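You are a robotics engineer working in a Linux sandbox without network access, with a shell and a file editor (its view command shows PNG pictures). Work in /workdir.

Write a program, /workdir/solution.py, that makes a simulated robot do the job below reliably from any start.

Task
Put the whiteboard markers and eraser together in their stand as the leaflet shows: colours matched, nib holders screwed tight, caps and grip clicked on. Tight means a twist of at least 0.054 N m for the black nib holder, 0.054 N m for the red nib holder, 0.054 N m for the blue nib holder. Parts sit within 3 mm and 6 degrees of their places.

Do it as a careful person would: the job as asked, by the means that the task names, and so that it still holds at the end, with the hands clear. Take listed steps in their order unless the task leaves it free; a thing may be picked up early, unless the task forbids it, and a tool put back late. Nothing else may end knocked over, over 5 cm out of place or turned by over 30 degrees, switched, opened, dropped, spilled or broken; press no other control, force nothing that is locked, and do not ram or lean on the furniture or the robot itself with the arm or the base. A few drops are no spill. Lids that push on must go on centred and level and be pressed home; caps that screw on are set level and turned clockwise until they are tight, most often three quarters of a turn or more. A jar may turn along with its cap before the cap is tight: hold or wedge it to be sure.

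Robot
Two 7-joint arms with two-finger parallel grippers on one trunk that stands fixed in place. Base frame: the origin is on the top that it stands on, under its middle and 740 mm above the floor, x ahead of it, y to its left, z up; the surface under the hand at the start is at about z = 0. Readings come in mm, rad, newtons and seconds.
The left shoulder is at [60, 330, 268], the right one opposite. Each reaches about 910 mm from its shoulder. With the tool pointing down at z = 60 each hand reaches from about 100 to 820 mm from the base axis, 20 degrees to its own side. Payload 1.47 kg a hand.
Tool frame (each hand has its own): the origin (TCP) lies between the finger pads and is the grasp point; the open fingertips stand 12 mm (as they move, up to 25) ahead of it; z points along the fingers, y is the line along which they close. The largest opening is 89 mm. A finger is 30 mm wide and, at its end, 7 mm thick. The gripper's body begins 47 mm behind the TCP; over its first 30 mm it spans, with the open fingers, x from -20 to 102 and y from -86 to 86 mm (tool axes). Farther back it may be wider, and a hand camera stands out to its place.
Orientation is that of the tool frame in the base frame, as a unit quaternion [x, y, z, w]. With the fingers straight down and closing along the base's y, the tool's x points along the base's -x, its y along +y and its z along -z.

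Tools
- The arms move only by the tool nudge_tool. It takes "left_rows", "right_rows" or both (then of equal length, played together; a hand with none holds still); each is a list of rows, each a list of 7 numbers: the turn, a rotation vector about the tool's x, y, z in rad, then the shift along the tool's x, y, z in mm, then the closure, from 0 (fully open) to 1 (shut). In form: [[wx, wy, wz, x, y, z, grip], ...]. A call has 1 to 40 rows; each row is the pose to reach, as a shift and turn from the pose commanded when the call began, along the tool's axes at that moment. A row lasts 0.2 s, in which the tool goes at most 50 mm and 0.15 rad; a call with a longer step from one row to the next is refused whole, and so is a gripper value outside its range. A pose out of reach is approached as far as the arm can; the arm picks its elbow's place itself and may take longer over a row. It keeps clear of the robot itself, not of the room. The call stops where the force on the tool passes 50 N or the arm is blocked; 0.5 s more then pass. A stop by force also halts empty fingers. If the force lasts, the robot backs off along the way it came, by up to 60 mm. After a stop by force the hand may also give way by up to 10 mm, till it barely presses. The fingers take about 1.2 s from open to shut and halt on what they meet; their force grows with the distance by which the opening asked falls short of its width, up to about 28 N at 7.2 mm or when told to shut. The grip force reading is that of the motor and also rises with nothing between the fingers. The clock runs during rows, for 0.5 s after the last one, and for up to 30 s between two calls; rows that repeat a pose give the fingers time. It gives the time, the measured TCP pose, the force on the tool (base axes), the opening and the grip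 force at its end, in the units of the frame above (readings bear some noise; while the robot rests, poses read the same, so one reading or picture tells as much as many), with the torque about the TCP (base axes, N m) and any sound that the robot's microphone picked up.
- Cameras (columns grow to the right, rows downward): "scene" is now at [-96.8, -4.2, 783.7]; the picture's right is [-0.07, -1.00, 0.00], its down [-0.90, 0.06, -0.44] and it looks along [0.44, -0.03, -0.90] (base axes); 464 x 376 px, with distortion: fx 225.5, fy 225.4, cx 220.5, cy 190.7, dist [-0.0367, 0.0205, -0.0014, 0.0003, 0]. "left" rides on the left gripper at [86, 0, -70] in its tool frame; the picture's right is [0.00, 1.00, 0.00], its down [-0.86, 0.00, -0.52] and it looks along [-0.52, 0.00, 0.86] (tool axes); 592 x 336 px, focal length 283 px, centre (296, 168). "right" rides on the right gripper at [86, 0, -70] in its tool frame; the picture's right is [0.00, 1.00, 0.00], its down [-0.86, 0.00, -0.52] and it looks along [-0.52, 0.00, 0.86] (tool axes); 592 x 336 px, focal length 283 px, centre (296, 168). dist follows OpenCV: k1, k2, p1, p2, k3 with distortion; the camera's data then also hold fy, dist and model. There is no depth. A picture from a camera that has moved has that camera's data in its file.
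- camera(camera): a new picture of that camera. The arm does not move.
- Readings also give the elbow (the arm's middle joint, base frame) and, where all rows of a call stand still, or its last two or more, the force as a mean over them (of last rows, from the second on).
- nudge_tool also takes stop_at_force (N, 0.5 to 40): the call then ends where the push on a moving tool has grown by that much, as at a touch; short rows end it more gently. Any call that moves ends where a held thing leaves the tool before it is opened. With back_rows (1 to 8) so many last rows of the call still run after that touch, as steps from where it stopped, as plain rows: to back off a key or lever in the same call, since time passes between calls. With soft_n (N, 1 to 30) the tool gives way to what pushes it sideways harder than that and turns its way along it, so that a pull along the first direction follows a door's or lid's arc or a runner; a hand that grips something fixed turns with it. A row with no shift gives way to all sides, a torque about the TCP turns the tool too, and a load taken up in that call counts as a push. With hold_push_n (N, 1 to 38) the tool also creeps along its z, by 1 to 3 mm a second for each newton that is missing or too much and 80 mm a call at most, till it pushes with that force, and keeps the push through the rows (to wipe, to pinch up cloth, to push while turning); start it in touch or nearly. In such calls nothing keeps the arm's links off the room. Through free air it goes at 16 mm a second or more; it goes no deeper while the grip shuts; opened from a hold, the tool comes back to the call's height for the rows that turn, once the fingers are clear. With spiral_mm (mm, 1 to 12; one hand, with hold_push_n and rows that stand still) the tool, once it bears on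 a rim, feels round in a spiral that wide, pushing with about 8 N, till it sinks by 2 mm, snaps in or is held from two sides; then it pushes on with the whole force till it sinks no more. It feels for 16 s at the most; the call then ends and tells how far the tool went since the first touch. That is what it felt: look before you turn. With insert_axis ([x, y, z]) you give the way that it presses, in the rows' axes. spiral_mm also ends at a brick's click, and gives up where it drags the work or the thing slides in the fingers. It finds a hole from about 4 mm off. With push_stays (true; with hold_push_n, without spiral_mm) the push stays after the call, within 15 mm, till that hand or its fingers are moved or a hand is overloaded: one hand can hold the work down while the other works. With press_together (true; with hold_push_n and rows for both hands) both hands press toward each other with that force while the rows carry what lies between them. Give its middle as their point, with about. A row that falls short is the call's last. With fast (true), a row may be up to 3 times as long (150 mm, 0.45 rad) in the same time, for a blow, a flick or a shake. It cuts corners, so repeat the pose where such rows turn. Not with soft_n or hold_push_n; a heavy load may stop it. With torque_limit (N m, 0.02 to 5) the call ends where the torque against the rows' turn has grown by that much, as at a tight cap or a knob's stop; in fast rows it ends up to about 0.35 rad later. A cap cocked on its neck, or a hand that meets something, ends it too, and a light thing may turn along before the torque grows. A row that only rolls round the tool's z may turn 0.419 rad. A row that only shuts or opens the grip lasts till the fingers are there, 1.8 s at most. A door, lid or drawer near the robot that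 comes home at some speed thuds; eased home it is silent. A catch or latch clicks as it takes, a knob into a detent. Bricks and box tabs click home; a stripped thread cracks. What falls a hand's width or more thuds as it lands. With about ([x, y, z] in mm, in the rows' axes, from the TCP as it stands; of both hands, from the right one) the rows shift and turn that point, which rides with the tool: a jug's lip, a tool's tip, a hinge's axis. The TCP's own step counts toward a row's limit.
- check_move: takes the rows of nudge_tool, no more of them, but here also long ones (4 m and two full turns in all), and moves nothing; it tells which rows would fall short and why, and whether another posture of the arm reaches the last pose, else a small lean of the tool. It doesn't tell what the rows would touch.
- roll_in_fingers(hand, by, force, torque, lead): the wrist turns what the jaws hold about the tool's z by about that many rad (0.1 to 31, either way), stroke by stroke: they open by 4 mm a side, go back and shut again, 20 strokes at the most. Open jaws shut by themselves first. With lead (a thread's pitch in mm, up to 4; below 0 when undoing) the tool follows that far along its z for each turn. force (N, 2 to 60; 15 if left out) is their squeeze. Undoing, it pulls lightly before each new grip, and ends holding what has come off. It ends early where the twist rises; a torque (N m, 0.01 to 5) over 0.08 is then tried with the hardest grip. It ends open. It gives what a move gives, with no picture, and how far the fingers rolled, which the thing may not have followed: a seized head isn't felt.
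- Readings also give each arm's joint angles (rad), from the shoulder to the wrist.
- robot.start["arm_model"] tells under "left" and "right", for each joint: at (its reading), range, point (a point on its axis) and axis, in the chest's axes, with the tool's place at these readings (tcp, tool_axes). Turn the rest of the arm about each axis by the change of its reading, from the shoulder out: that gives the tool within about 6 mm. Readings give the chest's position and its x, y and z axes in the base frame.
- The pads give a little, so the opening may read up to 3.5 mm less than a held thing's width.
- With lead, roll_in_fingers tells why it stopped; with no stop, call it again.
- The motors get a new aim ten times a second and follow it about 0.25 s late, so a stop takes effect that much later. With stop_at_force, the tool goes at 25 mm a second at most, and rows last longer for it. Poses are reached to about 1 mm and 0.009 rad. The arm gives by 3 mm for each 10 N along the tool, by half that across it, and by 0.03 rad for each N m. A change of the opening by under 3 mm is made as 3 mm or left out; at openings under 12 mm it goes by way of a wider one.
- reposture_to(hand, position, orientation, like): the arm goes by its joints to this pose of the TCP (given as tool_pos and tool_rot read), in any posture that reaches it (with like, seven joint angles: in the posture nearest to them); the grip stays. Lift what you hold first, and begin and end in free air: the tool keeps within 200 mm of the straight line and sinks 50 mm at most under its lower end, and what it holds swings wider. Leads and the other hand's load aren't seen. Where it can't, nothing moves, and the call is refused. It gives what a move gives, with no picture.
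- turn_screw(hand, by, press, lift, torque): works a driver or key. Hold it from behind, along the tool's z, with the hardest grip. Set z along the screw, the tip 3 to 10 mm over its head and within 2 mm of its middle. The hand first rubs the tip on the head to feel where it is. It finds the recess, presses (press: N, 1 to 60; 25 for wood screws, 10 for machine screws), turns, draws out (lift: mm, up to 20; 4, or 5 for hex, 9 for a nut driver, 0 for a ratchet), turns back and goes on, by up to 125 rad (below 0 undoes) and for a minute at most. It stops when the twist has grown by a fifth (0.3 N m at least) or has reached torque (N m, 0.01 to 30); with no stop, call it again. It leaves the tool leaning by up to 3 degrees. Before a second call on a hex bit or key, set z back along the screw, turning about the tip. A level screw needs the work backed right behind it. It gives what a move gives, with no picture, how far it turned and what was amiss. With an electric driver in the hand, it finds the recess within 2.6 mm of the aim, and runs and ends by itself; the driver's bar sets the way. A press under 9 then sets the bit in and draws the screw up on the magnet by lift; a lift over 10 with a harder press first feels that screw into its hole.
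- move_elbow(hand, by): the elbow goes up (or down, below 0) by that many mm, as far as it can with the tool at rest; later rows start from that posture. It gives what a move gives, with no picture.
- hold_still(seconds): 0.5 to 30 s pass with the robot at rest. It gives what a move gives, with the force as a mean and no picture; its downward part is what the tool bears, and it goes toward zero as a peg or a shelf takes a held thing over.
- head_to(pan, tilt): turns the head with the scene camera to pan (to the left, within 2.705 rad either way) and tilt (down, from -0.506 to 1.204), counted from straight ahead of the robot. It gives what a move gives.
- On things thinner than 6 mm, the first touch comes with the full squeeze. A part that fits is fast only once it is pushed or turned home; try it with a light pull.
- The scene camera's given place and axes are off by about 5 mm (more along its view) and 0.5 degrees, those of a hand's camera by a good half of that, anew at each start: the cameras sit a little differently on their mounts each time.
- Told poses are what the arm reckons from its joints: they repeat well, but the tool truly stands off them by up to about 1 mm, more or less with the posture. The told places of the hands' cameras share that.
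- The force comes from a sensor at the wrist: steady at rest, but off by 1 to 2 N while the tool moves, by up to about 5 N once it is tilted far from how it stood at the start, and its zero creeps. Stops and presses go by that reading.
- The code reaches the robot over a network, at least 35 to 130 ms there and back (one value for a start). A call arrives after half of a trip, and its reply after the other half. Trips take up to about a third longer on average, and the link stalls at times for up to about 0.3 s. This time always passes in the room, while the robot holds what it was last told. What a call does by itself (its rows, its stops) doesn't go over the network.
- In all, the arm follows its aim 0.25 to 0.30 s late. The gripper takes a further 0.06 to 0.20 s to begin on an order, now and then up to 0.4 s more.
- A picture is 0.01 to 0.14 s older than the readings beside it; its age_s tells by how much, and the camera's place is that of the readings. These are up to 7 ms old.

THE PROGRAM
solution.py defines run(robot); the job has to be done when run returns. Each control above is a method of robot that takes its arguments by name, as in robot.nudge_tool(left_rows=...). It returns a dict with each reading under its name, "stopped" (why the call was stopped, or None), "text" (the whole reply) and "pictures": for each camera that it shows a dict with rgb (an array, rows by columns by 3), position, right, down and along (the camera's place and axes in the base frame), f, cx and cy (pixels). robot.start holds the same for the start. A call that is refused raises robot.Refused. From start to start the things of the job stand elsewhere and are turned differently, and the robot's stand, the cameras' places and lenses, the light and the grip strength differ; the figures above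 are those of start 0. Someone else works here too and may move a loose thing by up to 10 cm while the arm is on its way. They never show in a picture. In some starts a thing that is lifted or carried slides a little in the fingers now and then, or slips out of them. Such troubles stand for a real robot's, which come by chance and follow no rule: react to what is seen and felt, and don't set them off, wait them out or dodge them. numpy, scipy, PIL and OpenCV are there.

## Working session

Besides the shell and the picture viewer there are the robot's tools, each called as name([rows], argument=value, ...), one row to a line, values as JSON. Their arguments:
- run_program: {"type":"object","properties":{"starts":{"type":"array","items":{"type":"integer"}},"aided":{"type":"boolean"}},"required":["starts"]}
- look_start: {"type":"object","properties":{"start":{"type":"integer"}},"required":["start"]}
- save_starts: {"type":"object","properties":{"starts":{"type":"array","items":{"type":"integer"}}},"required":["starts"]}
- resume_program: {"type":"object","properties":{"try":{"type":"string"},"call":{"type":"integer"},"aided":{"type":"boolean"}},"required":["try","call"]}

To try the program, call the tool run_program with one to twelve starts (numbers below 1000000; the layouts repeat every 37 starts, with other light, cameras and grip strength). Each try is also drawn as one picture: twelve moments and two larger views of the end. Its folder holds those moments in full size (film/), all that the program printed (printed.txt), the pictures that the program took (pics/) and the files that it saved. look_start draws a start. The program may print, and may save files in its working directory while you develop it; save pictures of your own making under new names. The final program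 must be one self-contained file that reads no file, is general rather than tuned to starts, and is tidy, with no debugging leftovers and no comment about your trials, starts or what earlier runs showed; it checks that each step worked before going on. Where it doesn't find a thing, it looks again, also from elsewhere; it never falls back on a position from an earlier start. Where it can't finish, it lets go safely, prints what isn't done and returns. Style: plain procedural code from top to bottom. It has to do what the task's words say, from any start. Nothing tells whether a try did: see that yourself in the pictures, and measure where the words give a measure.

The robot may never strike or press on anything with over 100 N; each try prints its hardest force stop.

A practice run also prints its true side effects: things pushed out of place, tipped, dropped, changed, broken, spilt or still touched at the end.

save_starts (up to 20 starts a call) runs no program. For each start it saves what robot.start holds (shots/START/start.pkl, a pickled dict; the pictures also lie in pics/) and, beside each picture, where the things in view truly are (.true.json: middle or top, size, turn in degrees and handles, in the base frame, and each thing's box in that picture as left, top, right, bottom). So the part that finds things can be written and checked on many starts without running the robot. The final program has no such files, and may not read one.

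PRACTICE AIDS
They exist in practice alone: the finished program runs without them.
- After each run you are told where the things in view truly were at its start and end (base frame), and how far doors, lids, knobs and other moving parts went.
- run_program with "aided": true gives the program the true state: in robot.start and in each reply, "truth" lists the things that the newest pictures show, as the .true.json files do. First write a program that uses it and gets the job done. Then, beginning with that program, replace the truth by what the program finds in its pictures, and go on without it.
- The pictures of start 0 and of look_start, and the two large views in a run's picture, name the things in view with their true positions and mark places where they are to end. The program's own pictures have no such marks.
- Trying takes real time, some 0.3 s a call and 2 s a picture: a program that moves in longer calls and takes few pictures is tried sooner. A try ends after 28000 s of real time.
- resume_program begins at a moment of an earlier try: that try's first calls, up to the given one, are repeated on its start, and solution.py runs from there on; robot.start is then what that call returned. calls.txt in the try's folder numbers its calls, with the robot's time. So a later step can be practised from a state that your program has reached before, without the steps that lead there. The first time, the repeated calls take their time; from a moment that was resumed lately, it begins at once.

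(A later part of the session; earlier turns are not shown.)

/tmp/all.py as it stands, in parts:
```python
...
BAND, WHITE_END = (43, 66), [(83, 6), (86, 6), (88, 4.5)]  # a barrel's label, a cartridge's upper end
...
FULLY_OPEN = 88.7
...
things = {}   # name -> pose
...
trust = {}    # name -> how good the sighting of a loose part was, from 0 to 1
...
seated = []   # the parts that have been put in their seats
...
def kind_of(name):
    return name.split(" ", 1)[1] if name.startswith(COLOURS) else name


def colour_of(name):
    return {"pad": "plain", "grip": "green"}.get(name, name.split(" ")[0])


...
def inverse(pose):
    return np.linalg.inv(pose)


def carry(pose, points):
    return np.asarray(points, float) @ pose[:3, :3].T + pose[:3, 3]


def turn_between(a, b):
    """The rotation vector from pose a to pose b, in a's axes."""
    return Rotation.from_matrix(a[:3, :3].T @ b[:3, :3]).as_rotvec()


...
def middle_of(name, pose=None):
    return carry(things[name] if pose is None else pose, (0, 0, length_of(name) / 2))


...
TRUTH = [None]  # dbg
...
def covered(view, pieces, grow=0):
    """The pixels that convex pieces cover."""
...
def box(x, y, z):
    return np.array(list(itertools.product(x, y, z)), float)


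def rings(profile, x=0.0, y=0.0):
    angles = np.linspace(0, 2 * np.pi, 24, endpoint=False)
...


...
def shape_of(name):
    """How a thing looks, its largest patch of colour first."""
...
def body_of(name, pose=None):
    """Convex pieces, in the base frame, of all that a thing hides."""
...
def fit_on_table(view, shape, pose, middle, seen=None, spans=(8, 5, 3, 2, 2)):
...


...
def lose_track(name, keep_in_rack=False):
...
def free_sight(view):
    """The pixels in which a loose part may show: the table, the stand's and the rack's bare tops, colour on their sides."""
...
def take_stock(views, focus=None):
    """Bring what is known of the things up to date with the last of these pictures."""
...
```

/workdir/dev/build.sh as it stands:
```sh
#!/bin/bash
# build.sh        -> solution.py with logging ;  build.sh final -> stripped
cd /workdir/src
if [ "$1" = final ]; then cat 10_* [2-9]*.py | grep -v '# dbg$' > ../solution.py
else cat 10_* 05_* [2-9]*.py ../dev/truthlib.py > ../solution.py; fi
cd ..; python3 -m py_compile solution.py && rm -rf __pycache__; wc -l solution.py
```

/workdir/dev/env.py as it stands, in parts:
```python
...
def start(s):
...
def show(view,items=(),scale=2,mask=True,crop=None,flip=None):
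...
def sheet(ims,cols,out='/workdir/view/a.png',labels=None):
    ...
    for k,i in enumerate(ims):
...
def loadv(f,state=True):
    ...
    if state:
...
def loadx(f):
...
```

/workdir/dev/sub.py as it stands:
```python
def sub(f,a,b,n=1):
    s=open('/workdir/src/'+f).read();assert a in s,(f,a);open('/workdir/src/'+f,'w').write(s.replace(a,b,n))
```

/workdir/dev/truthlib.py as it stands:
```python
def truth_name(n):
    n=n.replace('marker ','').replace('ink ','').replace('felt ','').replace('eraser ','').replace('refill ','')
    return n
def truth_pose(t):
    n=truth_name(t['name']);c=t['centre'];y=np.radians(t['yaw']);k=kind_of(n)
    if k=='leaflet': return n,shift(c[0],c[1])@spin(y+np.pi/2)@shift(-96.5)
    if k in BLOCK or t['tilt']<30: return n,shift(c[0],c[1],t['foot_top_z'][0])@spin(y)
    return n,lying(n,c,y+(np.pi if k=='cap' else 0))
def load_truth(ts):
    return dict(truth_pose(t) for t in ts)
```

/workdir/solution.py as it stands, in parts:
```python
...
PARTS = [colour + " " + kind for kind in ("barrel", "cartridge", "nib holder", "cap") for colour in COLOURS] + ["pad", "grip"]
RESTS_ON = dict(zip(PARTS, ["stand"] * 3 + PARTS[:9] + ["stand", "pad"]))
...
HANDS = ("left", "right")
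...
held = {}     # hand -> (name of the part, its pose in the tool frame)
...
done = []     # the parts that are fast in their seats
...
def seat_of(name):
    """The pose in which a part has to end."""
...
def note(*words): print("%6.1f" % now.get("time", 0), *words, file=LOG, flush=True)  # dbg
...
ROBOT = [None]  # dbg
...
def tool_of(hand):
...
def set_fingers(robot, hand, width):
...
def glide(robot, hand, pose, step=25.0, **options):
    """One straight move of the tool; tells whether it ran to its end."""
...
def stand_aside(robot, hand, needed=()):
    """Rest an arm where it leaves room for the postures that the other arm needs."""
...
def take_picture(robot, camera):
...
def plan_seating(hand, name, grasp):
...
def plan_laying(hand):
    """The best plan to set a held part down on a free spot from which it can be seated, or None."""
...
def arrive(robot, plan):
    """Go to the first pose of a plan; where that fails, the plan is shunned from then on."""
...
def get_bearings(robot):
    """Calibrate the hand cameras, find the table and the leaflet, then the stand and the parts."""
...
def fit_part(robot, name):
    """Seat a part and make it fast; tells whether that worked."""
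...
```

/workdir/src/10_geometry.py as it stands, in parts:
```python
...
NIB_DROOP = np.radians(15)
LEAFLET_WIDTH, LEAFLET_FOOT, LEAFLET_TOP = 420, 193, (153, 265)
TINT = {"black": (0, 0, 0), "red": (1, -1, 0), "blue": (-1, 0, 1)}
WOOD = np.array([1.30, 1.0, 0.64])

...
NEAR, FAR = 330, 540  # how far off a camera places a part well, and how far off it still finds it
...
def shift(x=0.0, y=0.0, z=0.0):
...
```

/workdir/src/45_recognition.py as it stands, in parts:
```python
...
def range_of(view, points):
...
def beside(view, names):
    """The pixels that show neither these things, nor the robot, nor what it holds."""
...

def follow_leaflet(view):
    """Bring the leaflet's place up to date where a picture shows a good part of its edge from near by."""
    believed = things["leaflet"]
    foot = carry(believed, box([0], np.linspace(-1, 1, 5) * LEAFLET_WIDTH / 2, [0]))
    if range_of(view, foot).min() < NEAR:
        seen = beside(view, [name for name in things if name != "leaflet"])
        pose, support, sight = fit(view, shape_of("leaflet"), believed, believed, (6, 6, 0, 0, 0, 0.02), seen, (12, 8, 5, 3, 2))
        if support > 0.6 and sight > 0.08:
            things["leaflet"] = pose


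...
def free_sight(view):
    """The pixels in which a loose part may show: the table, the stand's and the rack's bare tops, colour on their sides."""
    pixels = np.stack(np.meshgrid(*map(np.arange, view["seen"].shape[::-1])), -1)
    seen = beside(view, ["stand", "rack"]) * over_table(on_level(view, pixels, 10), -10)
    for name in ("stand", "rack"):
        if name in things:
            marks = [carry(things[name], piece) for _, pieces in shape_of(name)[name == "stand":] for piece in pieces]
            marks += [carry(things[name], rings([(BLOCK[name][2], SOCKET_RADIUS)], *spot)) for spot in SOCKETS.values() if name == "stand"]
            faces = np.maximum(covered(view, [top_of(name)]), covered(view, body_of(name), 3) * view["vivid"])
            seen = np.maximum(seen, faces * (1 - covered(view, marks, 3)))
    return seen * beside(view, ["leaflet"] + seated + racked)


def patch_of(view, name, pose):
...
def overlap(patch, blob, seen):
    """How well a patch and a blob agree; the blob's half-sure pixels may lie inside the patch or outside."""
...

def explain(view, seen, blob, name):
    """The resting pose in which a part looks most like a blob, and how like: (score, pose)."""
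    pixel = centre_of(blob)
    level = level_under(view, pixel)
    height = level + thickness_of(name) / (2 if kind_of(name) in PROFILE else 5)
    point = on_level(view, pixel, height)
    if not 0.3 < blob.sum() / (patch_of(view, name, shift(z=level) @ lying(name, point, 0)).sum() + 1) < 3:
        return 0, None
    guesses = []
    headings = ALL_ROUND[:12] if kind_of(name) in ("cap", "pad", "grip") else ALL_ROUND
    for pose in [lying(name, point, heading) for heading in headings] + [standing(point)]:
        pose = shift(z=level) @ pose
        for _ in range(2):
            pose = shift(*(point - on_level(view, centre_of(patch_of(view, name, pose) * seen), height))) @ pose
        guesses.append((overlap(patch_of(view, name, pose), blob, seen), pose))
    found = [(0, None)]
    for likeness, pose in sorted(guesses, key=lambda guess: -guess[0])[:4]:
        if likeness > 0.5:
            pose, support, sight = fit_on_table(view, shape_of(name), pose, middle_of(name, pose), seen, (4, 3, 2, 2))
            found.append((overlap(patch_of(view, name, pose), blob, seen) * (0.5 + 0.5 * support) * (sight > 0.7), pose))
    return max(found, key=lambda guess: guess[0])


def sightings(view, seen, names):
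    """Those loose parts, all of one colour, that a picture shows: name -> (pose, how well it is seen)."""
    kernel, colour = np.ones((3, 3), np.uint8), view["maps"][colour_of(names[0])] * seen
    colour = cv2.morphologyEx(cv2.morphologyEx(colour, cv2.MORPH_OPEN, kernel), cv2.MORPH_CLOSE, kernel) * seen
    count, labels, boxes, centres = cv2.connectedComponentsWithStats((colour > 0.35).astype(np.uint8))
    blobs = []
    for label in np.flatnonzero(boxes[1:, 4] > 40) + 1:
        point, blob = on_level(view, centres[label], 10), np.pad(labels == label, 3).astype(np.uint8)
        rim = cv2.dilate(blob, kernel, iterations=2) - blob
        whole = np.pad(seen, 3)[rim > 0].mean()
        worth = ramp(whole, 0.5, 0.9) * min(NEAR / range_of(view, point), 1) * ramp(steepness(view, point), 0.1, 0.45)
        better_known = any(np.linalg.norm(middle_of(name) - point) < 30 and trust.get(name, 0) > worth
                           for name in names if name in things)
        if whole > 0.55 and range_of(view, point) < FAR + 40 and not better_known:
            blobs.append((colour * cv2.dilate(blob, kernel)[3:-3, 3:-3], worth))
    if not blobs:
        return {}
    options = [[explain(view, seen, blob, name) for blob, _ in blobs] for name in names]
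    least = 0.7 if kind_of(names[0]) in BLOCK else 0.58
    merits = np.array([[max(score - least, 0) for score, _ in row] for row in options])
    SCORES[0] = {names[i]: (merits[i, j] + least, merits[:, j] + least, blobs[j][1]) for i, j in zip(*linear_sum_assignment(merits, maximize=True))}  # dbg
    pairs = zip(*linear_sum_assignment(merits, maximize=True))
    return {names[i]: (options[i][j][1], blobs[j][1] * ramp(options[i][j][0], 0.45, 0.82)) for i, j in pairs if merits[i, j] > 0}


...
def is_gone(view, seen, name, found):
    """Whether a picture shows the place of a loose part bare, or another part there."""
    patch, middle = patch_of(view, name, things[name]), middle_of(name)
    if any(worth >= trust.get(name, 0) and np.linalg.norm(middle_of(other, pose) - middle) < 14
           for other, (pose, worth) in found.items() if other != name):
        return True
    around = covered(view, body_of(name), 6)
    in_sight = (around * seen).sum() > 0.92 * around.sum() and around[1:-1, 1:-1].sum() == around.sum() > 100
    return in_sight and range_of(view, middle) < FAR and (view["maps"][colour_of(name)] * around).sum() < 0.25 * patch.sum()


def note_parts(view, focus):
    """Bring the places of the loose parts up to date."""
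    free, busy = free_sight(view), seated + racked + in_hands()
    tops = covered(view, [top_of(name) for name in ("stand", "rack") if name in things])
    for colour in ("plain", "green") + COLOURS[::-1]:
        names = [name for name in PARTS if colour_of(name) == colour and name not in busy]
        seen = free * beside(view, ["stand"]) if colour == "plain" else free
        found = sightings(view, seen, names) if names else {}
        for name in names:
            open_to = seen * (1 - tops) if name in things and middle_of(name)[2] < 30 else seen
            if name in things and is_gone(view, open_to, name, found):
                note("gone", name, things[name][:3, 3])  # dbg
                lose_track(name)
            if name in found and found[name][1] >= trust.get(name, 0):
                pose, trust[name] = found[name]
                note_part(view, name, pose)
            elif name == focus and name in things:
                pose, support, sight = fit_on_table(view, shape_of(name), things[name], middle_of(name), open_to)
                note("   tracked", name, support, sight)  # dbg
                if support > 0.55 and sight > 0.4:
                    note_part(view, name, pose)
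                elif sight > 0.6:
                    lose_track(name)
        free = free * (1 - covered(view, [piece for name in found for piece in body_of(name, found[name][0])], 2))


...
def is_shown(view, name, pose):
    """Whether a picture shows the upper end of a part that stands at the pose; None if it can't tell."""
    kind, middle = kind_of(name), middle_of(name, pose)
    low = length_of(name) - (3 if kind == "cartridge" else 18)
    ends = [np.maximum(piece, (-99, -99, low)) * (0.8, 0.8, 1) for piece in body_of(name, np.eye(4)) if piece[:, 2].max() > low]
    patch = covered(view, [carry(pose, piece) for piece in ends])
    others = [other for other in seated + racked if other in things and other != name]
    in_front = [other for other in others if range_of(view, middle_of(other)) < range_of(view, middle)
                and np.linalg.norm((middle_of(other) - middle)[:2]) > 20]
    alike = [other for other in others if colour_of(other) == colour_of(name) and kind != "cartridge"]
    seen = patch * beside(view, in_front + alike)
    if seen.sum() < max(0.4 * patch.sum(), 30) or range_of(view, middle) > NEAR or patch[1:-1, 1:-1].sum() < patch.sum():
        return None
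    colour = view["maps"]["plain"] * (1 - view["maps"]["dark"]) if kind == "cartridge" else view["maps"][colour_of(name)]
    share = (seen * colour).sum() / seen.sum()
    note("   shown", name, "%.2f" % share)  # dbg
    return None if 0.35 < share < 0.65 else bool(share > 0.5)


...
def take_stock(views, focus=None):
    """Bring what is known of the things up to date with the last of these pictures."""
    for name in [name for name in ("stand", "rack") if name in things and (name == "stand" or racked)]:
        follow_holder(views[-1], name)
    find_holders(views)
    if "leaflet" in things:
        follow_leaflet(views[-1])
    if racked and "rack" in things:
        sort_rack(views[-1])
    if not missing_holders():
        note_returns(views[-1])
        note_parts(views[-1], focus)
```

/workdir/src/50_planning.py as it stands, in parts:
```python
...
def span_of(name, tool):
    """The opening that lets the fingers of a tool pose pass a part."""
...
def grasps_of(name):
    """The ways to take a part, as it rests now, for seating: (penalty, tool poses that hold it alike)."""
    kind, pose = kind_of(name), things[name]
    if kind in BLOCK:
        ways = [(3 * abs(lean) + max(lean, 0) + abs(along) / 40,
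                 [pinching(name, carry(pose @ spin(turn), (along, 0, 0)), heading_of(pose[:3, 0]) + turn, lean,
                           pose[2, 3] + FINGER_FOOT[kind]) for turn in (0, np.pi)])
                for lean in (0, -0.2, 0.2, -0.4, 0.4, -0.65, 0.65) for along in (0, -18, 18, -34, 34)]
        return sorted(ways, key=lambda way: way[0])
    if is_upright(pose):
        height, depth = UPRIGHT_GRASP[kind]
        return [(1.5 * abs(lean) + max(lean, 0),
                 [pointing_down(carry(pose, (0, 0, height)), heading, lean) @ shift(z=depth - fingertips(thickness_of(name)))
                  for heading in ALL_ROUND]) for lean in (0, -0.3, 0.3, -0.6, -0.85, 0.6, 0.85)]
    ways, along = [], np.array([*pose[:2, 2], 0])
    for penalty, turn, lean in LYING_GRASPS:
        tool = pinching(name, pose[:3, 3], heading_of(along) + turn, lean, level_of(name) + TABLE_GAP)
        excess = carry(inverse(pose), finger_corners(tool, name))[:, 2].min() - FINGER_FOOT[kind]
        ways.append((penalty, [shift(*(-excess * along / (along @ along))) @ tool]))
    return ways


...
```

```bash
cd /workdir; sed -n 175,302p src/10_geometry.py; grep -n "def shape_of" -A32 src/40_vision.py; sed -n 1,14p src/50_planning.py; sed -n 122,151p src/50_planning.py
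```

```text
def turn_between(a, b):
    """The rotation vector from pose a to pose b, in a's axes."""
    return Rotation.from_matrix(a[:3, :3].T @ b[:3, :3]).as_rotvec()


def distance(a, b):
    return np.linalg.norm(a[:3, 3] - b[:3, 3])


def heading_of(vector):
    return np.arctan2(vector[1], vector[0])


def pointing_down(point, heading, lean=0.0):
    """A tool pose whose camera faces the heading; the fingers lean that way by lean."""
    return frame(point, rotation_z(heading) @ rotation_y(-lean) @ np.diag([-1.0, 1, -1]))


def is_upright(pose):
    return pose[2, 2] > 0.9


def middle_of(name, pose=None):
    return carry(things[name] if pose is None else pose, (0, 0, length_of(name) / 2))


def lying(name, point, heading):
    """The pose of a part at rest on the table, its middle over the point."""
    kind = kind_of(name)
    if kind in BLOCK:
        return standing(point, heading)
    droop, height = (NIB_DROOP, 9.1) if kind == "nib holder" else (0.0, thickness_of(name) / 2)
    return (shift(point[0], point[1], height) @ spin(heading) @ tip_over(np.pi / 2 + droop)
            @ shift(z=-length_of(name) / 2))


def standing(point, heading=0.0):
    return shift(point[0], point[1]) @ spin(heading)


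def level_of(name):
    """The height of what a round part lies on."""
    return middle_of(name)[2] - middle_of(name, lying(name, (0, 0), 0))[2]


def seat_of(name):
    """The pose in which a part has to end."""
    kind = kind_of(name)
    return things["stand"] @ shift(*(SOCKETS[colour_of(name)] if kind in PROFILE else TRAY), SEAT[kind])


def waiting_pose_of(name):
    """The pose of a part that is seated, but not yet screwed or pressed."""
    return shift(z=RESTS_HIGH.get(kind_of(name), 0)) @ seat_of(name)


def slot_of(name):
    return things["rack"] @ shift(*slots[name], RACK_FLOOR)


def in_hands():
    return [name for name, _ in held.values()]


# ------------------------------------------------------------------------------------- kinematics

def forward(hand, joints):
    """Origins and axes of the seven links and the tool, for one posture or many."""
    q = np.asarray(joints, float) * JOINT_SIGNS[hand]
    axes = np.broadcast_to(np.eye(3), q.shape[:-1] + (3, 3))
    origin, origins, frames = SHOULDER[hand], [], []
    for i in range(7):
        origin = origin + axes @ OFFSETS[i]
        axes = axes @ (rotation_y if i % 2 else rotation_z)(q[..., i])
        origins.append(origin)
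        frames.append(axes)
    origins.append(origin + axes @ OFFSETS[7])
    frames.append(axes @ FLANGE)
    return np.stack(origins, -2), np.stack(frames, -3)


def tool_at(hand, joints):
    origins, frames = forward(hand, joints)
    return frame(origins[7], frames[7])


def wrap(angle, lowest=-np.pi):
    return (angle - lowest) % (2 * np.pi) + lowest


def postures(hand, pose, reserve=0.12):
    """The postures that reach a pose, in closed form for each angle of the last joint."""
    q7 = np.radians(np.arange(-174, 175, 2.0))
    wrist_axes = pose[:3, :3] @ FLANGE @ rotation_z(-q7)
    wrist = carry(pose, -OFFSETS[7]) - wrist_axes @ OFFSETS[6] - SHOULDER[hand]
    upper_arm, forearm = OFFSETS[2] + OFFSETS[3], OFFSETS[4]
    a, b = np.linalg.norm(upper_arm), np.linalg.norm(forearm)
    bend = ((wrist ** 2).sum(1) - a * a - b * b) / (2 * a * b)
    q4 = np.arccos(np.clip(bend, -1, 1)) + np.arcsin(upper_arm[0] / a) - np.arcsin(forearm[0] / b)
    from_elbow = rotation_y(-q4) @ upper_arm + forearm
    from_wrist = np.einsum("nji,nj->ni", wrist_axes, wrist)
    swing = from_elbow[:, 2] / np.hypot(from_wrist[:, 0], from_wrist[:, 2])
    possible = (bend > -1) & (bend < 0.96) & (abs(swing) < 1)
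    found = []
    for wrist_flip in (1, -1):
        q6 = np.arctan2(-from_wrist[:, 0], from_wrist[:, 2]) + wrist_flip * np.arccos(np.clip(swing, -1, 1))
        q6 = wrap(q6, -2.4)
        rolled = np.einsum("nij,nj->ni", rotation_y(q6), from_wrist)
        q5 = wrap(heading_of(from_elbow.T) - heading_of(rolled.T))
        axes = wrist_axes @ rotation_y(-q6) @ rotation_z(-q5) @ rotation_y(-q4)
        for flip in (1, -1):
            q1 = np.arctan2(flip * axes[:, 1, 2], flip * axes[:, 0, 2])
            q2 = flip * np.arccos(np.clip(axes[:, 2, 2], -1, 1))
            q3 = np.arctan2(flip * axes[:, 2, 1], -flip * axes[:, 2, 0])
            found.append(np.stack([q1, q2, q3, q4, q5, q6, q7], -1)[possible])
    found = np.vstack(found) * JOINT_SIGNS[hand]
    return found[((found > LOWEST + reserve) & (found < HIGHEST - reserve)).all(1)]


def strain(hand, many):
    """How awkward postures are: near the joints' ends, twisted, stretched, or with a low elbow."""
    used = (2 * many - LOWEST - HIGHEST) / (HIGHEST - LOWEST)
    elbow_height = forward(hand, many)[0][:, 3, 2]
    return ((used ** 6).sum(1) + 0.15 * (used[:, [0, 2, 4]] ** 2).sum(1) + ((565 - elbow_height) / 220) ** 2
            + np.clip(0.5 - many[:, 5], 0, 1) + 2 * np.clip(1.15 - many[:, 3], 0, 1))


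130:def shape_of(name):
131-    """How a thing looks, its largest patch of colour first."""
132-    kind, colour = kind_of(name), colour_of(name)
133-    if kind == "leaflet":
134-        return [("plain", [np.array([(x, y, z) for x, z in ((0, 2), LEAFLET_TOP) for y in (-210, 210)], float)])]
135-    if kind == "stand":
136-        (length, width, top), (a, b) = BLOCK[kind], np.array(LABEL_SIZE) / 2
137-        labels = [(hue, [box((x - a, x + a), (LABEL_ROW - b, LABEL_ROW + b), [top])]) for hue, (x, _) in SOCKETS.items()]
138-        return [("light", [box((-length / 2, length / 2), (-width / 2, width / 2), [top])])] + labels
139-    if kind == "rack":
140-        return [(hue, [piece + (x, y, RACK_FLOOR) for piece in pieces]) for part, (x, y) in slots.items()
141-                for hue, pieces in [racked_shape_of(part)]]
142-    if kind == "barrel":
143-        return [(colour, [rings([(0, 10.5), (BAND[0], 10.5)])]), ("any", body_of(name, np.eye(4)))]
144-    if kind == "cartridge":
145-        return [(colour, [rings([(0, 6), (WHITE_END[0][0], 6)])]), ("light", [rings(WHITE_END)])]
146-    if kind == "grip":
147-        length, width, top = BLOCK[kind]
148-        return [(colour, [np.vstack([box((cut - length / 2, length / 2 - cut), (cut - width / 2, width / 2 - cut), heights)
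149-                                     for cut, heights in ((0.3, (2, top - 2)), (2, (0.5, top)))])])]
150-    return [(colour, body_of(name, np.eye(4)))]
151-
152-
153-def racked_shape_of(name):
154-    """What shows well of a part in the rack, or of its empty slot."""
155-    if name not in racked:
156-        return "dark", [rings([(BLOCK["rack"][2] - RACK_FLOOR, thickness_of(name) / 2 + 0.6)])]
157-    if kind_of(name) == "cartridge":
158-        return shape_of(name)[1]
159-    return "any", [np.maximum(piece, (-99, -99, BAND[0])) for piece in body_of(name, np.eye(4))]
160-
161-
162-def body_of(name, pose=None):
# --------------------------------------------------------------------------------------- planning
# A plan is (cost, hand, chain of postures, tool poses): the arm travels to the first pose and goes
# on to the others in straight lines.

def easiest(hands, choices, width, skip=(), caution=1.0):
    """The best plan for any of the hands through any of the lists of poses, or None."""
    balls, solids, plans = hand_balls(width), obstacles(skip), []
    for poses in choices:
        if all(hand_room(pose, balls, solids) > 0 for pose in poses[::-1]):
            found = [(reach(hand, poses, balls, solids, caution), hand) for hand in hands]
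            plans += [(way[0], hand, way[1], poses) for way, hand in found if way]
    return min(plans, key=lambda plan: plan[0], default=None)


def ways_out(name):
    """Strokes of a fingertip that would free a part, the best first: (start, move), behind the part or on its top."""
    body, middle, ways = np.vstack(body_of(name)), middle_of(name), []
    around = np.vstack([row for other in things if other != name for row in solids_of(other)] + [MAST, FEET])
    axis = heading_of(things[name][:3, 0 if is_upright(things[name]) else 2])
    for turn in ALL_ROUND[::3]:
        ahead, aside = rotation_z(axis + turn)[:, :2].T
        spare = [gaps(body + far * ahead, around).min() for far in (0, 15, 30, 60)]
        if min(spare) > spare[0] - 1.5 and spare[-1] > spare[0] + 8 and over_table(middle + 60 * ahead, 40):
            behind = middle + (((body - middle) @ ahead).min() - 20) * ahead + (body[:, 2].min() + 3 - middle[2]) * UP
            ways += [(spare[-1], behind + offset * aside, 80 * ahead) for offset in (0, -6, 6)]
            if kind_of(name) in BLOCK or not is_upright(things[name]):
                top = middle + (body[:, 2].max() - 4 - middle[2]) * UP
                ways += [(spare[-1] / offset, top + offset * ahead, 45 * ahead) for offset in (3, 8)]
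    return [way[1:] for way in sorted(ways, key=lambda way: -way[0])]


def plan_rake(name):
    """The best plan to get a part out of a nook with shut fingers, by pushing it or by rolling it under them."""
    for (start, move), caution in itertools.product(ways_out(name), CAUTIONS[::2]):
        tools = [lowered(pointing_down(start, heading, lean) @ shift(-15 * np.sign(lean), 0, -fingertips(0)), name, start[2])
                 for heading in ALL_ROUND[::2] + chance.random() for lean in (0, -0.35, 0.35, -0.7, 0.7, -1)]
        if start[2] < middle_of(name)[2]:
            tools = [tool for tool in tools if hand_room(tool, hand_balls(0), np.array(solids_of(name))) > 0]
        plan = easiest(HANDS, [[shift(z=35) @ tool, tool, shift(*move) @ tool] for tool in tools], 0, [name], caution)
        if plan:
            return plan
    return None
```

```bash
cd /workdir; python3 - <<'EOF'
exec(open('/workdir/dev/sub.py').read())
sub('45_recognition.py','''    for likeness, pose in sorted(guesses, key=lambda guess: -guess[0])[:4]:
        if likeness > 0.5:
''','''    guesses = [guess for guess in guesses if guess[0] > 0.5 and (kind_of(name) != "barrel" or has_band(view, guess[1]))]
    for _, pose in sorted(guesses, key=lambda guess: -guess[0])[:4]:
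        if True:
''')
sub('45_recognition.py','''        if True:
            pose, support, sight = fit_on_table(view, shape_of(name), pose, middle_of(name, pose), seen, (4, 3, 2, 2))
            found.append((overlap(patch_of(view, name, pose), blob, seen) * (0.5 + 0.5 * support) * (sight > 0.7), pose))
''','''        pose, support, sight = fit_on_table(view, shape_of(name), pose, middle_of(name, pose), seen, (4, 3, 2, 2))
        found.append((overlap(patch_of(view, name, pose), blob, seen) * (0.5 + 0.5 * support) * (sight > 0.7), pose))
''')
sub('45_recognition.py','''def explain(view, seen, blob, name):''','''def paleness(view, patch):
    return (patch * view["maps"]["plain"] * (1 - view["maps"]["dark"])).sum() / (patch.sum() + 1)


def has_band(view, pose):
    """Whether a picture shows the white label of a barrel at the pose."""
    return paleness(view, covered(view, [carry(pose, rings([(z, 8) for z in BAND]))])) > 0.35


def explain(view, seen, blob, name):''')
sub('45_recognition.py','''    colour = view["maps"]["plain"] * (1 - view["maps"]["dark"]) if kind == "cartridge" else view["maps"][colour_of(name)]
    share = (seen * colour).sum() / seen.sum()
''','''    share = paleness(view, seen) if kind == "cartridge" else (seen * view["maps"][colour_of(name)]).sum() / seen.sum()
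''')
sub('45_recognition.py','''    kernel, colour = np.ones((3, 3), np.uint8), view["maps"][colour_of(names[0])] * seen
''','''    if not names:
        return {}
    kernel, colour = np.ones((3, 3), np.uint8), view["maps"][colour_of(names[0])] * seen
''')
sub('45_recognition.py','''    if any(worth >= trust.get(name, 0) and np.linalg.norm(middle_of(other, pose) - middle) < 14
           for other, (pose, worth) in found.items() if other != name):
        return True
''','''    for other, (pose, worth) in found.items():
        clash = 35 if kind_of(other) == "barrel" else 14 * (worth >= trust.get(name, 0))
        if other != name and np.linalg.norm(middle_of(other, pose) - middle) < clash:
            return True
''')
sub('45_recognition.py','''        found = sightings(view, seen, names) if names else {}
''','''        barrel = [name for name in names if kind_of(name) == "barrel"]
        found = sightings(view, seen, barrel)
        found.update(sightings(view, seen * (1 - taken_by(view, found)), [name for name in names if name not in barrel]))
''')
sub('45_recognition.py','''        free = free * (1 - covered(view, [piece for name in found for piece in body_of(name, found[name][0])], 2))
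''','''        free = free * (1 - taken_by(view, found))
''')
sub('45_recognition.py','''def note_parts(view, focus):''','''def taken_by(view, found):
    return covered(view, [piece for name, (pose, _) in found.items() for piece in body_of(name, pose)], 2)


def note_parts(view, focus):''')
sub('50_planning.py','''    return sorted(ways, key=lambda way: way[0])


def seating(''','''    return sorted([way for way in ways if span_of(name, way[1][0]) < FULLY_OPEN - 4], key=lambda way: way[0])


def seating(''')
EOF
dev/build.sh; cat dev/env.py | head -50; cat dev/t_replay.py
```

```text
2099 solution.py
import glob,sys
sys.path.insert(0,'/workdir/dev')
_src=''.join(open(f).read() for f in ['/workdir/src/10_geometry.py','/workdir/src/05_debug.py']+sorted(glob.glob('/workdir/src/[2-9]*.py'))+['/workdir/dev/truthlib.py'])
exec(compile(_src.replace('open("log.txt", "w")','sys.stdout'),'all','exec'))
open('/tmp/all.py','w').write(_src)
from layouts import layout
def reset():
    for d in(now,opening,held,things,room,slots,mounting,balance,tints,last_seen,trust): d.clear()
    done.clear();racked.clear()
def start(s):
    reset();st=pickle.load(open(f'/workdir/shots/{s}/start.pkl','rb'));now.update(st);return st
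def show(view,items=(),scale=2,mask=True,crop=None,flip=None):
    im=np.clip(255*(view['rgb'][:,:,::-1]/2.4)**.75,0,255).astype(np.uint8)
    if mask: im[view['seen']<.5]//=2
    im=cv2.resize(im,None,fx=scale,fy=scale,interpolation=cv2.INTER_CUBIC)
    for shape,pose,col in items:
        for c,pieces in shape:
            p,n=outline(view,pieces,pose,1.5);p=carry(pose,p);p=p[carry(view['to_camera'],p)[:,2]>10]
            for u in ((project(view,p)+.5)*scale-.5).round().astype(int):
                if 0<=u[0]<im.shape[1] and 0<=u[1]<im.shape[0]: im[u[1],u[0]]=col
    if crop is not None:
        u=((project(view,np.array(crop[0],float))+.5)*scale).astype(int);r=crop[1]
        im=cv2.copyMakeBorder(im,2*r,2*r,2*r,2*r,0);u=np.clip(u+2*r,r,np.array(im.shape[1::-1])-r);im=im[u[1]-r:u[1]+r,u[0]-r:u[0]+r]
    return np.ascontiguousarray(im[::-1,::-1]) if view['camera']!='scene' else im
def sheet(ims,cols,out='/workdir/view/a.png',labels=None):
    h=max(i.shape[0] for i in ims);w=max(i.shape[1] for i in ims);S=np.zeros((h*((len(ims)+cols-1)//cols),w*cols,3),np.uint8)
    for k,i in enumerate(ims):
        S[k//cols*h:k//cols*h+i.shape[0],k%cols*w:k%cols*w+i.shape[1]]=i
        if labels: cv2.putText(S,str(labels[k]),(k%cols*w+3,k//cols*h+13),0,.45,(0,255,255),1)
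    cv2.imwrite(out,S)
def loadv(f,state=True):
    d=pickle.load(open(f,'rb'));now.update(d['now']);d['picture']['rgb']=cv2.imdecode(d['picture']['rgb'],1)
    if state:
        for k in('things','held','room','slots','mounting'): globals()[k].clear();globals()[k].update(d[k])
        done[:]=d['done'];racked[:]=d['racked']
    return prepare(d['camera'],d['picture']),d
def yaw(p): return heading_of(p[:3,0])
def rack_of(T):
    a,b=T['blue barrel'][:3,3],T['red barrel'][:3,3]; c=T['blue cartridge'][:3,3]; k=T['black barrel'][:3,3]
    p=(c+k)/2;p[2]=0; return frame(p)@spin(heading_of(b-a))
def default_slots():
    slots.update({c+' '+k:(x,RACK_ROWS[k]) for k,cs in(('barrel',('blue','black','red')),('cartridge',('red','blue','black'))) for c,x in zip(cs,RACK_COLUMNS)})
def files(run): return sorted(glob.glob(f'/workdir/runs/{run}/v*.pkl'))
def loadx(f):
    v,d=loadv(f); seated[:]=d.get('seated',d['done']); T=load_truth(d['truth'] or [])
    return v,d,T
def load_state(f):
    """state from truth, for pictures of oracle runs"""
    v,d,T=loadx(f); s=int(f.split('start')[1].split('/')[0]); L=load_truth(layout(s).values()); default_slots()
    if 'stand' in T: things['stand']=T['stand']
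# t_replay.py run from to : feed kept pictures through take_stock, starting from the state at 'from'
import sys
exec(open('/workdir/dev/env.py').read())
run=sys.argv[1];a,b=int(sys.argv[2]),int(sys.argv[3]);views=[]
for i in range(a,b+1):
    v,d=loadv(f'/workdir/runs/{run}/v{i:03d}.pkl',state=i==a);TRUTH[0]=d['truth']
    if i==a: seated[:]=d['seated']
    views.append(v);print('--',i);take_stock(views[-5:])
    if all(n in things for n in PARTS): print('all found');break
```

```bash
cd /workdir; cat > dev/t_one.py <<'EOF'
# t_one.py run ids [lose names] : take_stock on single kept pictures, each from its own state
import sys
exec(open('/workdir/dev/env.py').read())
run=sys.argv[1]
for i in eval(sys.argv[2]):
    v,d=loadv(f'/workdir/runs/{run}/v{i:03d}.pkl');TRUTH[0]=d['truth'];seated[:]=d['seated'];trust.clear()
    for n in sys.argv[3:]: lose_track(n)
    print('--',i);take_stock([v])
EOF
python3 dev/t_one.py 033_start59 "range(17,32)" "red barrel" | grep -- "--\|red" | cut -c1-100
```

```text
-- 17
-- 18
 439.7    noted red nib holder ['[-0.2  1.7  0.1]'] r 357 
 439.7    noted red cap ['[-0.6  2.5 -0.5]'] r 416 
-- 19
 454.0    noted red cap ['[297.3 366.8  -0.5]'] r 502 
-- 20
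 465.4    noted red nib holder ['[-1.1 -1.   0.1]'] r 462 
 465.4    noted red cap ['[-0.4 -0.5 -0.5]'] r 413 
-- 21
 479.5    noted red barrel ['[ 1.7 -2.2 -0.5]'] r 324 
 479.5    noted red nib holder ['[ 1.2 -0.7  0.1]'] r 418 
 479.5 gone red cap [442.74 269.35  10.5 ]
-- 22
-- 23
 520.8    noted red nib holder ['[1.2 0.1 0.1]'] r 265 
-- 24
-- 25
 542.7    noted red nib holder ['[4.1 0.8 0.1]'] r 491 
 542.7    noted red cap ['[ 4.   0.7 -0.5]'] r 560 
-- 26
 548.0    noted red nib holder ['[ 1.4 -1.7  0.1]'] r 548 
-- 27
 551.7    noted red nib holder ['[0.3 0.4 0.1]'] r 451 
-- 28
 563.9    noted red nib holder ['[2.3 1.7 0.1]'] r 317 
 563.9    noted red cap ['[ 1.9  2.3 -0.5]'] r 401 
-- 29
 577.9    noted red nib holder ['[0.7 0.8 0.1]'] r 410 
-- 30
-- 31
 596.4    noted red nib holder ['[ 1.9 -0.1  0.1]'] r 388 
```

```bash
cd /workdir; cat > dev/t_free.py <<'EOF'
# t_free.py run ids : pictures with free_sight mask darkened and truth leaflet offset
import sys
exec(open('/workdir/dev/env.py').read())
run=sys.argv[1]; ids=eval(sys.argv[2]); ims=[]
for i in ids:
    v,d,T=loadx(f'/workdir/runs/{run}/v{i:03d}.pkl')
    if 'leaflet' in T: print(i,'leaflet believed-true',(inverse(T['leaflet'])@things['leaflet'])[:2,3],np.degrees(turn_between(T['leaflet'],things['leaflet'])[2]))
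    ims.append(show(dict(v,seen=free_sight(v)),[(shape_of('leaflet'),things['leaflet'],(0,255,255))],1.2))
sheet(ims,2,labels=ids)
EOF
python3 dev/t_free.py 033_start59 "[19,21,22,23]"; sed -n 162,175p src/40_vision.py; grep -n "def solids_of" -A22 src/20_clearance.py
```

```text
21 leaflet believed-true [ 0.35 -1.38] 0.25248095611011984
22 leaflet believed-true [ 0.35 -1.38] 0.25248095611011984
23 leaflet believed-true [-8.22 -0.15] -1.2551622928757684
def body_of(name, pose=None):
    """Convex pieces, in the base frame, of all that a thing hides."""
    kind, pose = kind_of(name), things[name] if pose is None else pose
    if kind in BLOCK:
        length, width, height = BLOCK[kind]
        pieces = [box((-length / 2, length / 2), (-width / 2, width / 2), (0, height))]
    elif kind == "leaflet":
        pieces = [np.vstack([shape_of(name)[0][1][0], box([LEAFLET_FOOT], (-210, 210), [0])])]
    else:
        pieces = [rings(piece) for piece in PROFILE[kind]]
    return [carry(pose, piece) for piece in pieces]


def outline(view, pieces, pose, spacing=2.0):
34:def solids_of(name):
35-    kind, pose = kind_of(name), things[name]
36-    if kind == "leaflet":
37-        depth, height = LEAFLET_TOP
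38-        board = pose @ shift(depth / 2, 0, height / 2) @ tip_over(np.arctan2(depth, height))
39-        return [solid(board, (3, LEAFLET_WIDTH / 2, np.hypot(depth, height) / 2), 8),
40-                solid(pose @ shift(0.75 * LEAFLET_FOOT, 0, 60), (LEAFLET_FOOT / 4, LEAFLET_WIDTH / 2, 60), 8)]
41-    if kind in BLOCK:
42-        half = np.array(BLOCK[kind]) / 2
43-        return [solid(pose @ shift(z=half[2]), half, 4 if kind == "rack" else 1.5)]
44-    radius = thickness_of(name) / 2
45-    return [solid(pose @ shift(z=length_of(name) / 2), (0, 0, length_of(name) / 2 - radius / 2), radius + 1.5)]
46-
47-
48-def obstacles(skip=(), cautious=True):
49-    """The solids of all that is known; while a tall thing is missing, it may be anywhere on the table."""
50-    rows = [row for name in things if name not in skip for row in solids_of(name)]
51-    unknown = cautious and ("stand" not in things or (racked and "rack" not in things))
52-    return np.array(rows + [solid(shift(z=150 * bool(unknown) - 500), (5000, 5000, 500))] + room.get("walls", []))
53-
54-
55-def fingertips(width):
56-    """How far the fingertips stand ahead of the TCP."""
```

View /workdir/view/a.png

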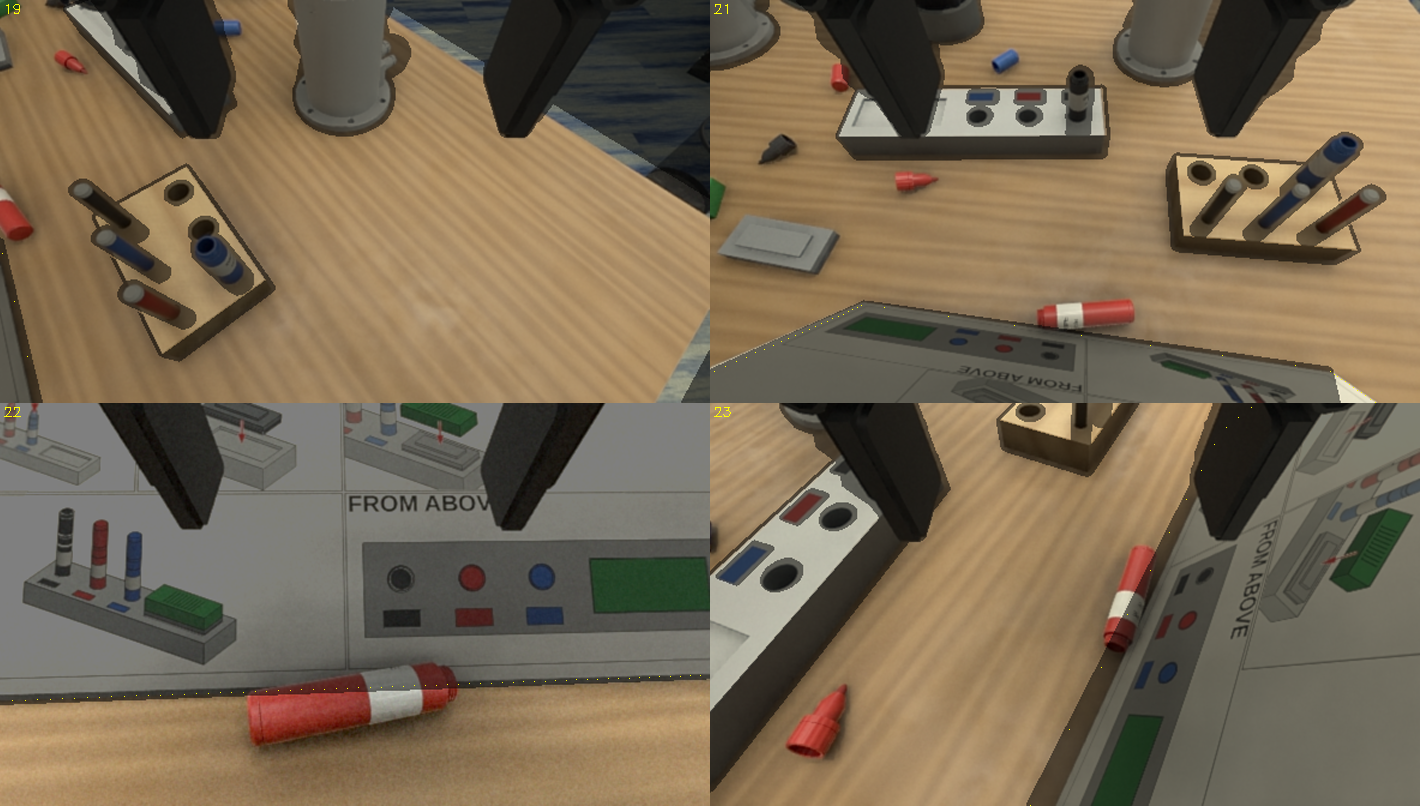

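```bash
cd /workdir; python3 - <<'EOF'
exec(open('/workdir/dev/sub.py').read())
sub('45_recognition.py','''    return seen * beside(view, ["leaflet"] + seated + racked)
''','''    if "leaflet" in things:
        margin = LEAFLET_MARGIN * (range_of(view, leaflet_foot()).min() < NEAR)
        seen *= 1 - covered(view, body_of("leaflet", things["leaflet"] @ shift(margin)), 3)
    return seen * beside(view, seated + racked)
''')
sub('45_recognition.py','''def follow_leaflet(view):''','''def leaflet_foot():
    return carry(things["leaflet"], box([0], np.linspace(-1, 1, 5) * LEAFLET_WIDTH / 2, [0]))


def follow_leaflet(view):''')
sub('45_recognition.py','''    foot = carry(believed, box([0], np.linspace(-1, 1, 5) * LEAFLET_WIDTH / 2, [0]))
    if range_of(view, foot).min() < NEAR:
''','''    if range_of(view, leaflet_foot()).min() < NEAR:
''')
sub('45_recognition.py','''free * beside(view, ["stand"]) if colour == "plain"''','''free * beside(view, ["stand", "leaflet"]) if colour == "plain"''')
sub('10_geometry.py','''LEAFLET_WIDTH, LEAFLET_FOOT, LEAFLET_TOP = 420, 193, (153, 265)
''','''LEAFLET_WIDTH, LEAFLET_FOOT, LEAFLET_TOP = 420, 193, (153, 265)
LEAFLET_MARGIN = 16  # blank along its lower edge
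''')
EOF
python3 dev/t_one.py 033_start59 "range(19,24)" "red barrel" | grep -- "--\|red" | cut -c1-100; python3 dev/t_free.py 033_start59 "[19,21,22,23]"
```

```text
-- 19
 454.0    noted red cap ['[297.3 366.8  -0.5]'] r 502 
-- 20
 465.4    noted red nib holder ['[-1.1 -1.   0.1]'] r 462 
 465.4    noted red cap ['[-0.4 -0.5 -0.5]'] r 413 
-- 21
 479.5    noted red barrel ['[ 1.7 -2.2 -0.5]'] r 324 
 479.5    noted red nib holder ['[ 1.2 -0.7  0.1]'] r 418 
 479.5 gone red cap [442.74 269.35  10.5 ]
-- 22
 499.1    noted red barrel ['[-0.6 -0.8 -0.5]'] r 147 
 499.1 gone red cap [442.74 269.35  10.5 ]
-- 23
 520.8    noted red barrel ['[ 0.7 -1.   0.5]'] r 255 
 520.8    noted red nib holder ['[1.2 0.1 0.1]'] r 265 
21 leaflet believed-true [ 0.35 -1.38] 0.25248095611011984
22 leaflet believed-true [ 0.35 -1.38] 0.25248095611011984
23 leaflet believed-true [-8.22 -0.15] -1.2551622928757684
```

View /workdir/view/a.png

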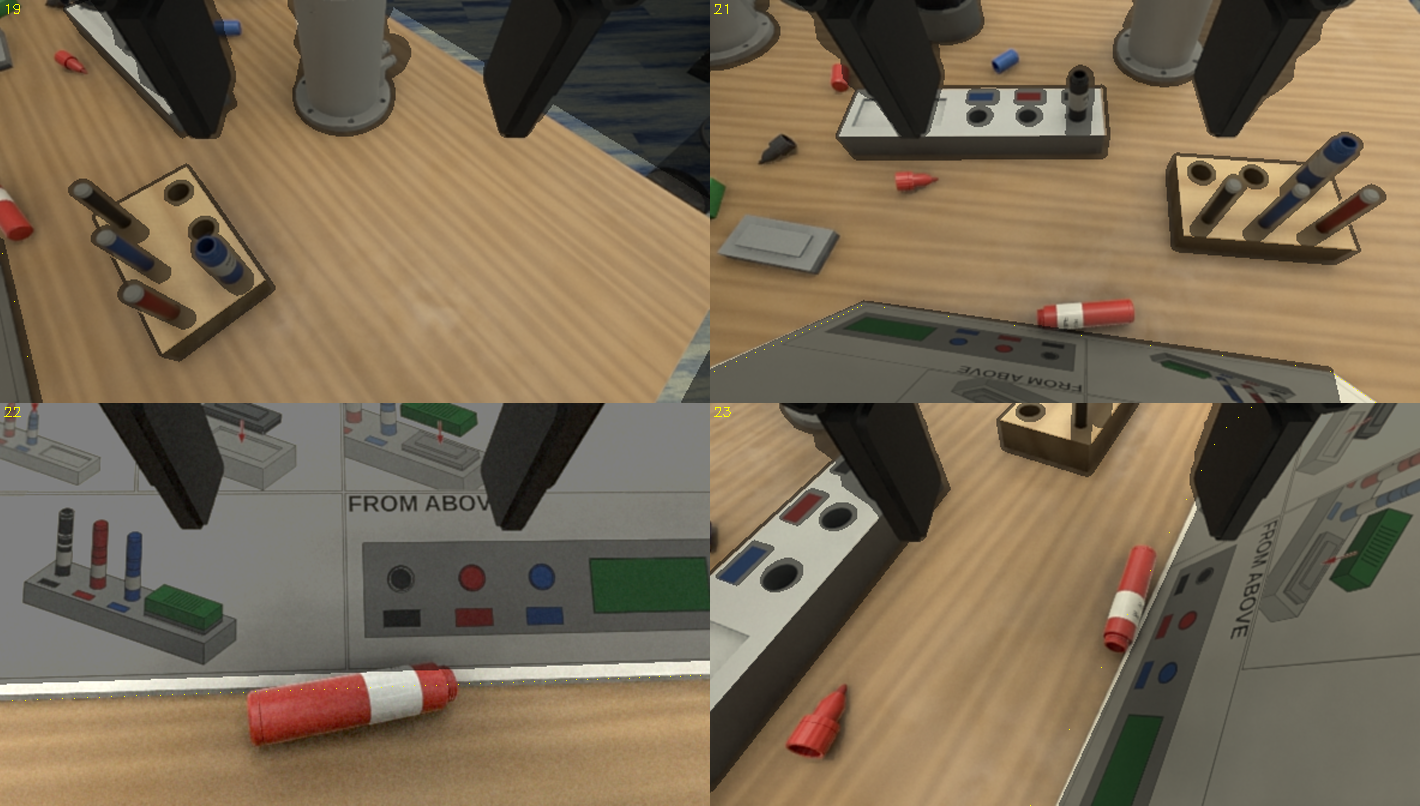

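```bash
cd /workdir; python3 - <<'EOF'
exec(open('/workdir/dev/sub.py').read())
sub('45_recognition.py','''        seen *= 1 - covered(view, body_of("leaflet", things["leaflet"] @ shift(margin)), 3)
''','''        printed = np.maximum(body_of("leaflet", np.eye(4))[0], (margin, -np.inf, 0))
        seen *= 1 - covered(view, [carry(things["leaflet"], printed)], 3)
''')
EOF
python3 dev/t_one.py 033_start59 "range(21,24)" "red barrel" | grep -- "--\|red" | cut -c1-100
cat > dev/exp_drop.py <<'EOF'


real_put_in, DROPS = put_in, {}


def put_in(robot, hand):
    name, grasp = held[hand]
    if name in DROPS:
        where = DROPS.pop(name)
        if where == 1:
            plan = plan_seating(hand, name, grasp); arrive(robot, plan)
            glide(robot, hand, shift(*luck.uniform(-25, 25, 2)) @ tool_of(hand))
        elif where == 2:
            plan = plan_laying(hand); arrive(robot, plan)
            glide(robot, hand, shift(*luck.uniform(-25, 25, 2), 40) @ tool_of(hand))
        else:
            glide(robot, hand, shift(*luck.uniform(-30, 30, 2), 35) @ tool_of(hand))
        note("DROP", name, where, tool_of(hand)[:3, 3])
        set_fingers(robot, hand, 45); set_fingers(robot, hand, 0)
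        return False
    return real_put_in(robot, hand)


def run(robot):
    global luck
    ROBOT[0] = robot
    luck = np.random.default_rng(int(abs(robot.start["left_tool_pos"][0] * 10)))
    DROPS.update({PARTS[luck.integers(3)]: luck.integers(3), PARTS[3 + luck.integers(3)]: luck.integers(3)})
    get_bearings(robot)
    for _, step_parts in itertools.groupby(PARTS[:6], kind_of):
        for name in 2 * list(step_parts):
            if name not in done: note("=====", name)
            if name not in done and RESTS_ON[name] in done + ["stand"] and fit_part(robot, name):
                done.append(name)
                things[name] = seat_of(name)
    for hand in HANDS:
        stand_aside(robot, hand)
    take_picture(robot, "scene"); note("FINAL", done)
EOF
dev/build.sh; cat dev/exp_drop.py >> solution.py
```

```text
-- 21
 479.5    noted red barrel ['[ 1.7 -2.2 -0.5]'] r 324 
 479.5    noted red nib holder ['[ 1.2 -0.7  0.1]'] r 418 
 479.5 gone red cap [442.74 269.35  10.5 ]
-- 22
 499.1    noted red barrel ['[-0.6 -0.8 -0.5]'] r 147 
 499.1 gone red cap [442.74 269.35  10.5 ]
-- 23
 520.8    noted red barrel ['[ 0.7 -1.   0.5]'] r 255 
 520.8    noted red nib holder ['[1.2 0.1 0.1]'] r 265 
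2107 solution.py
```

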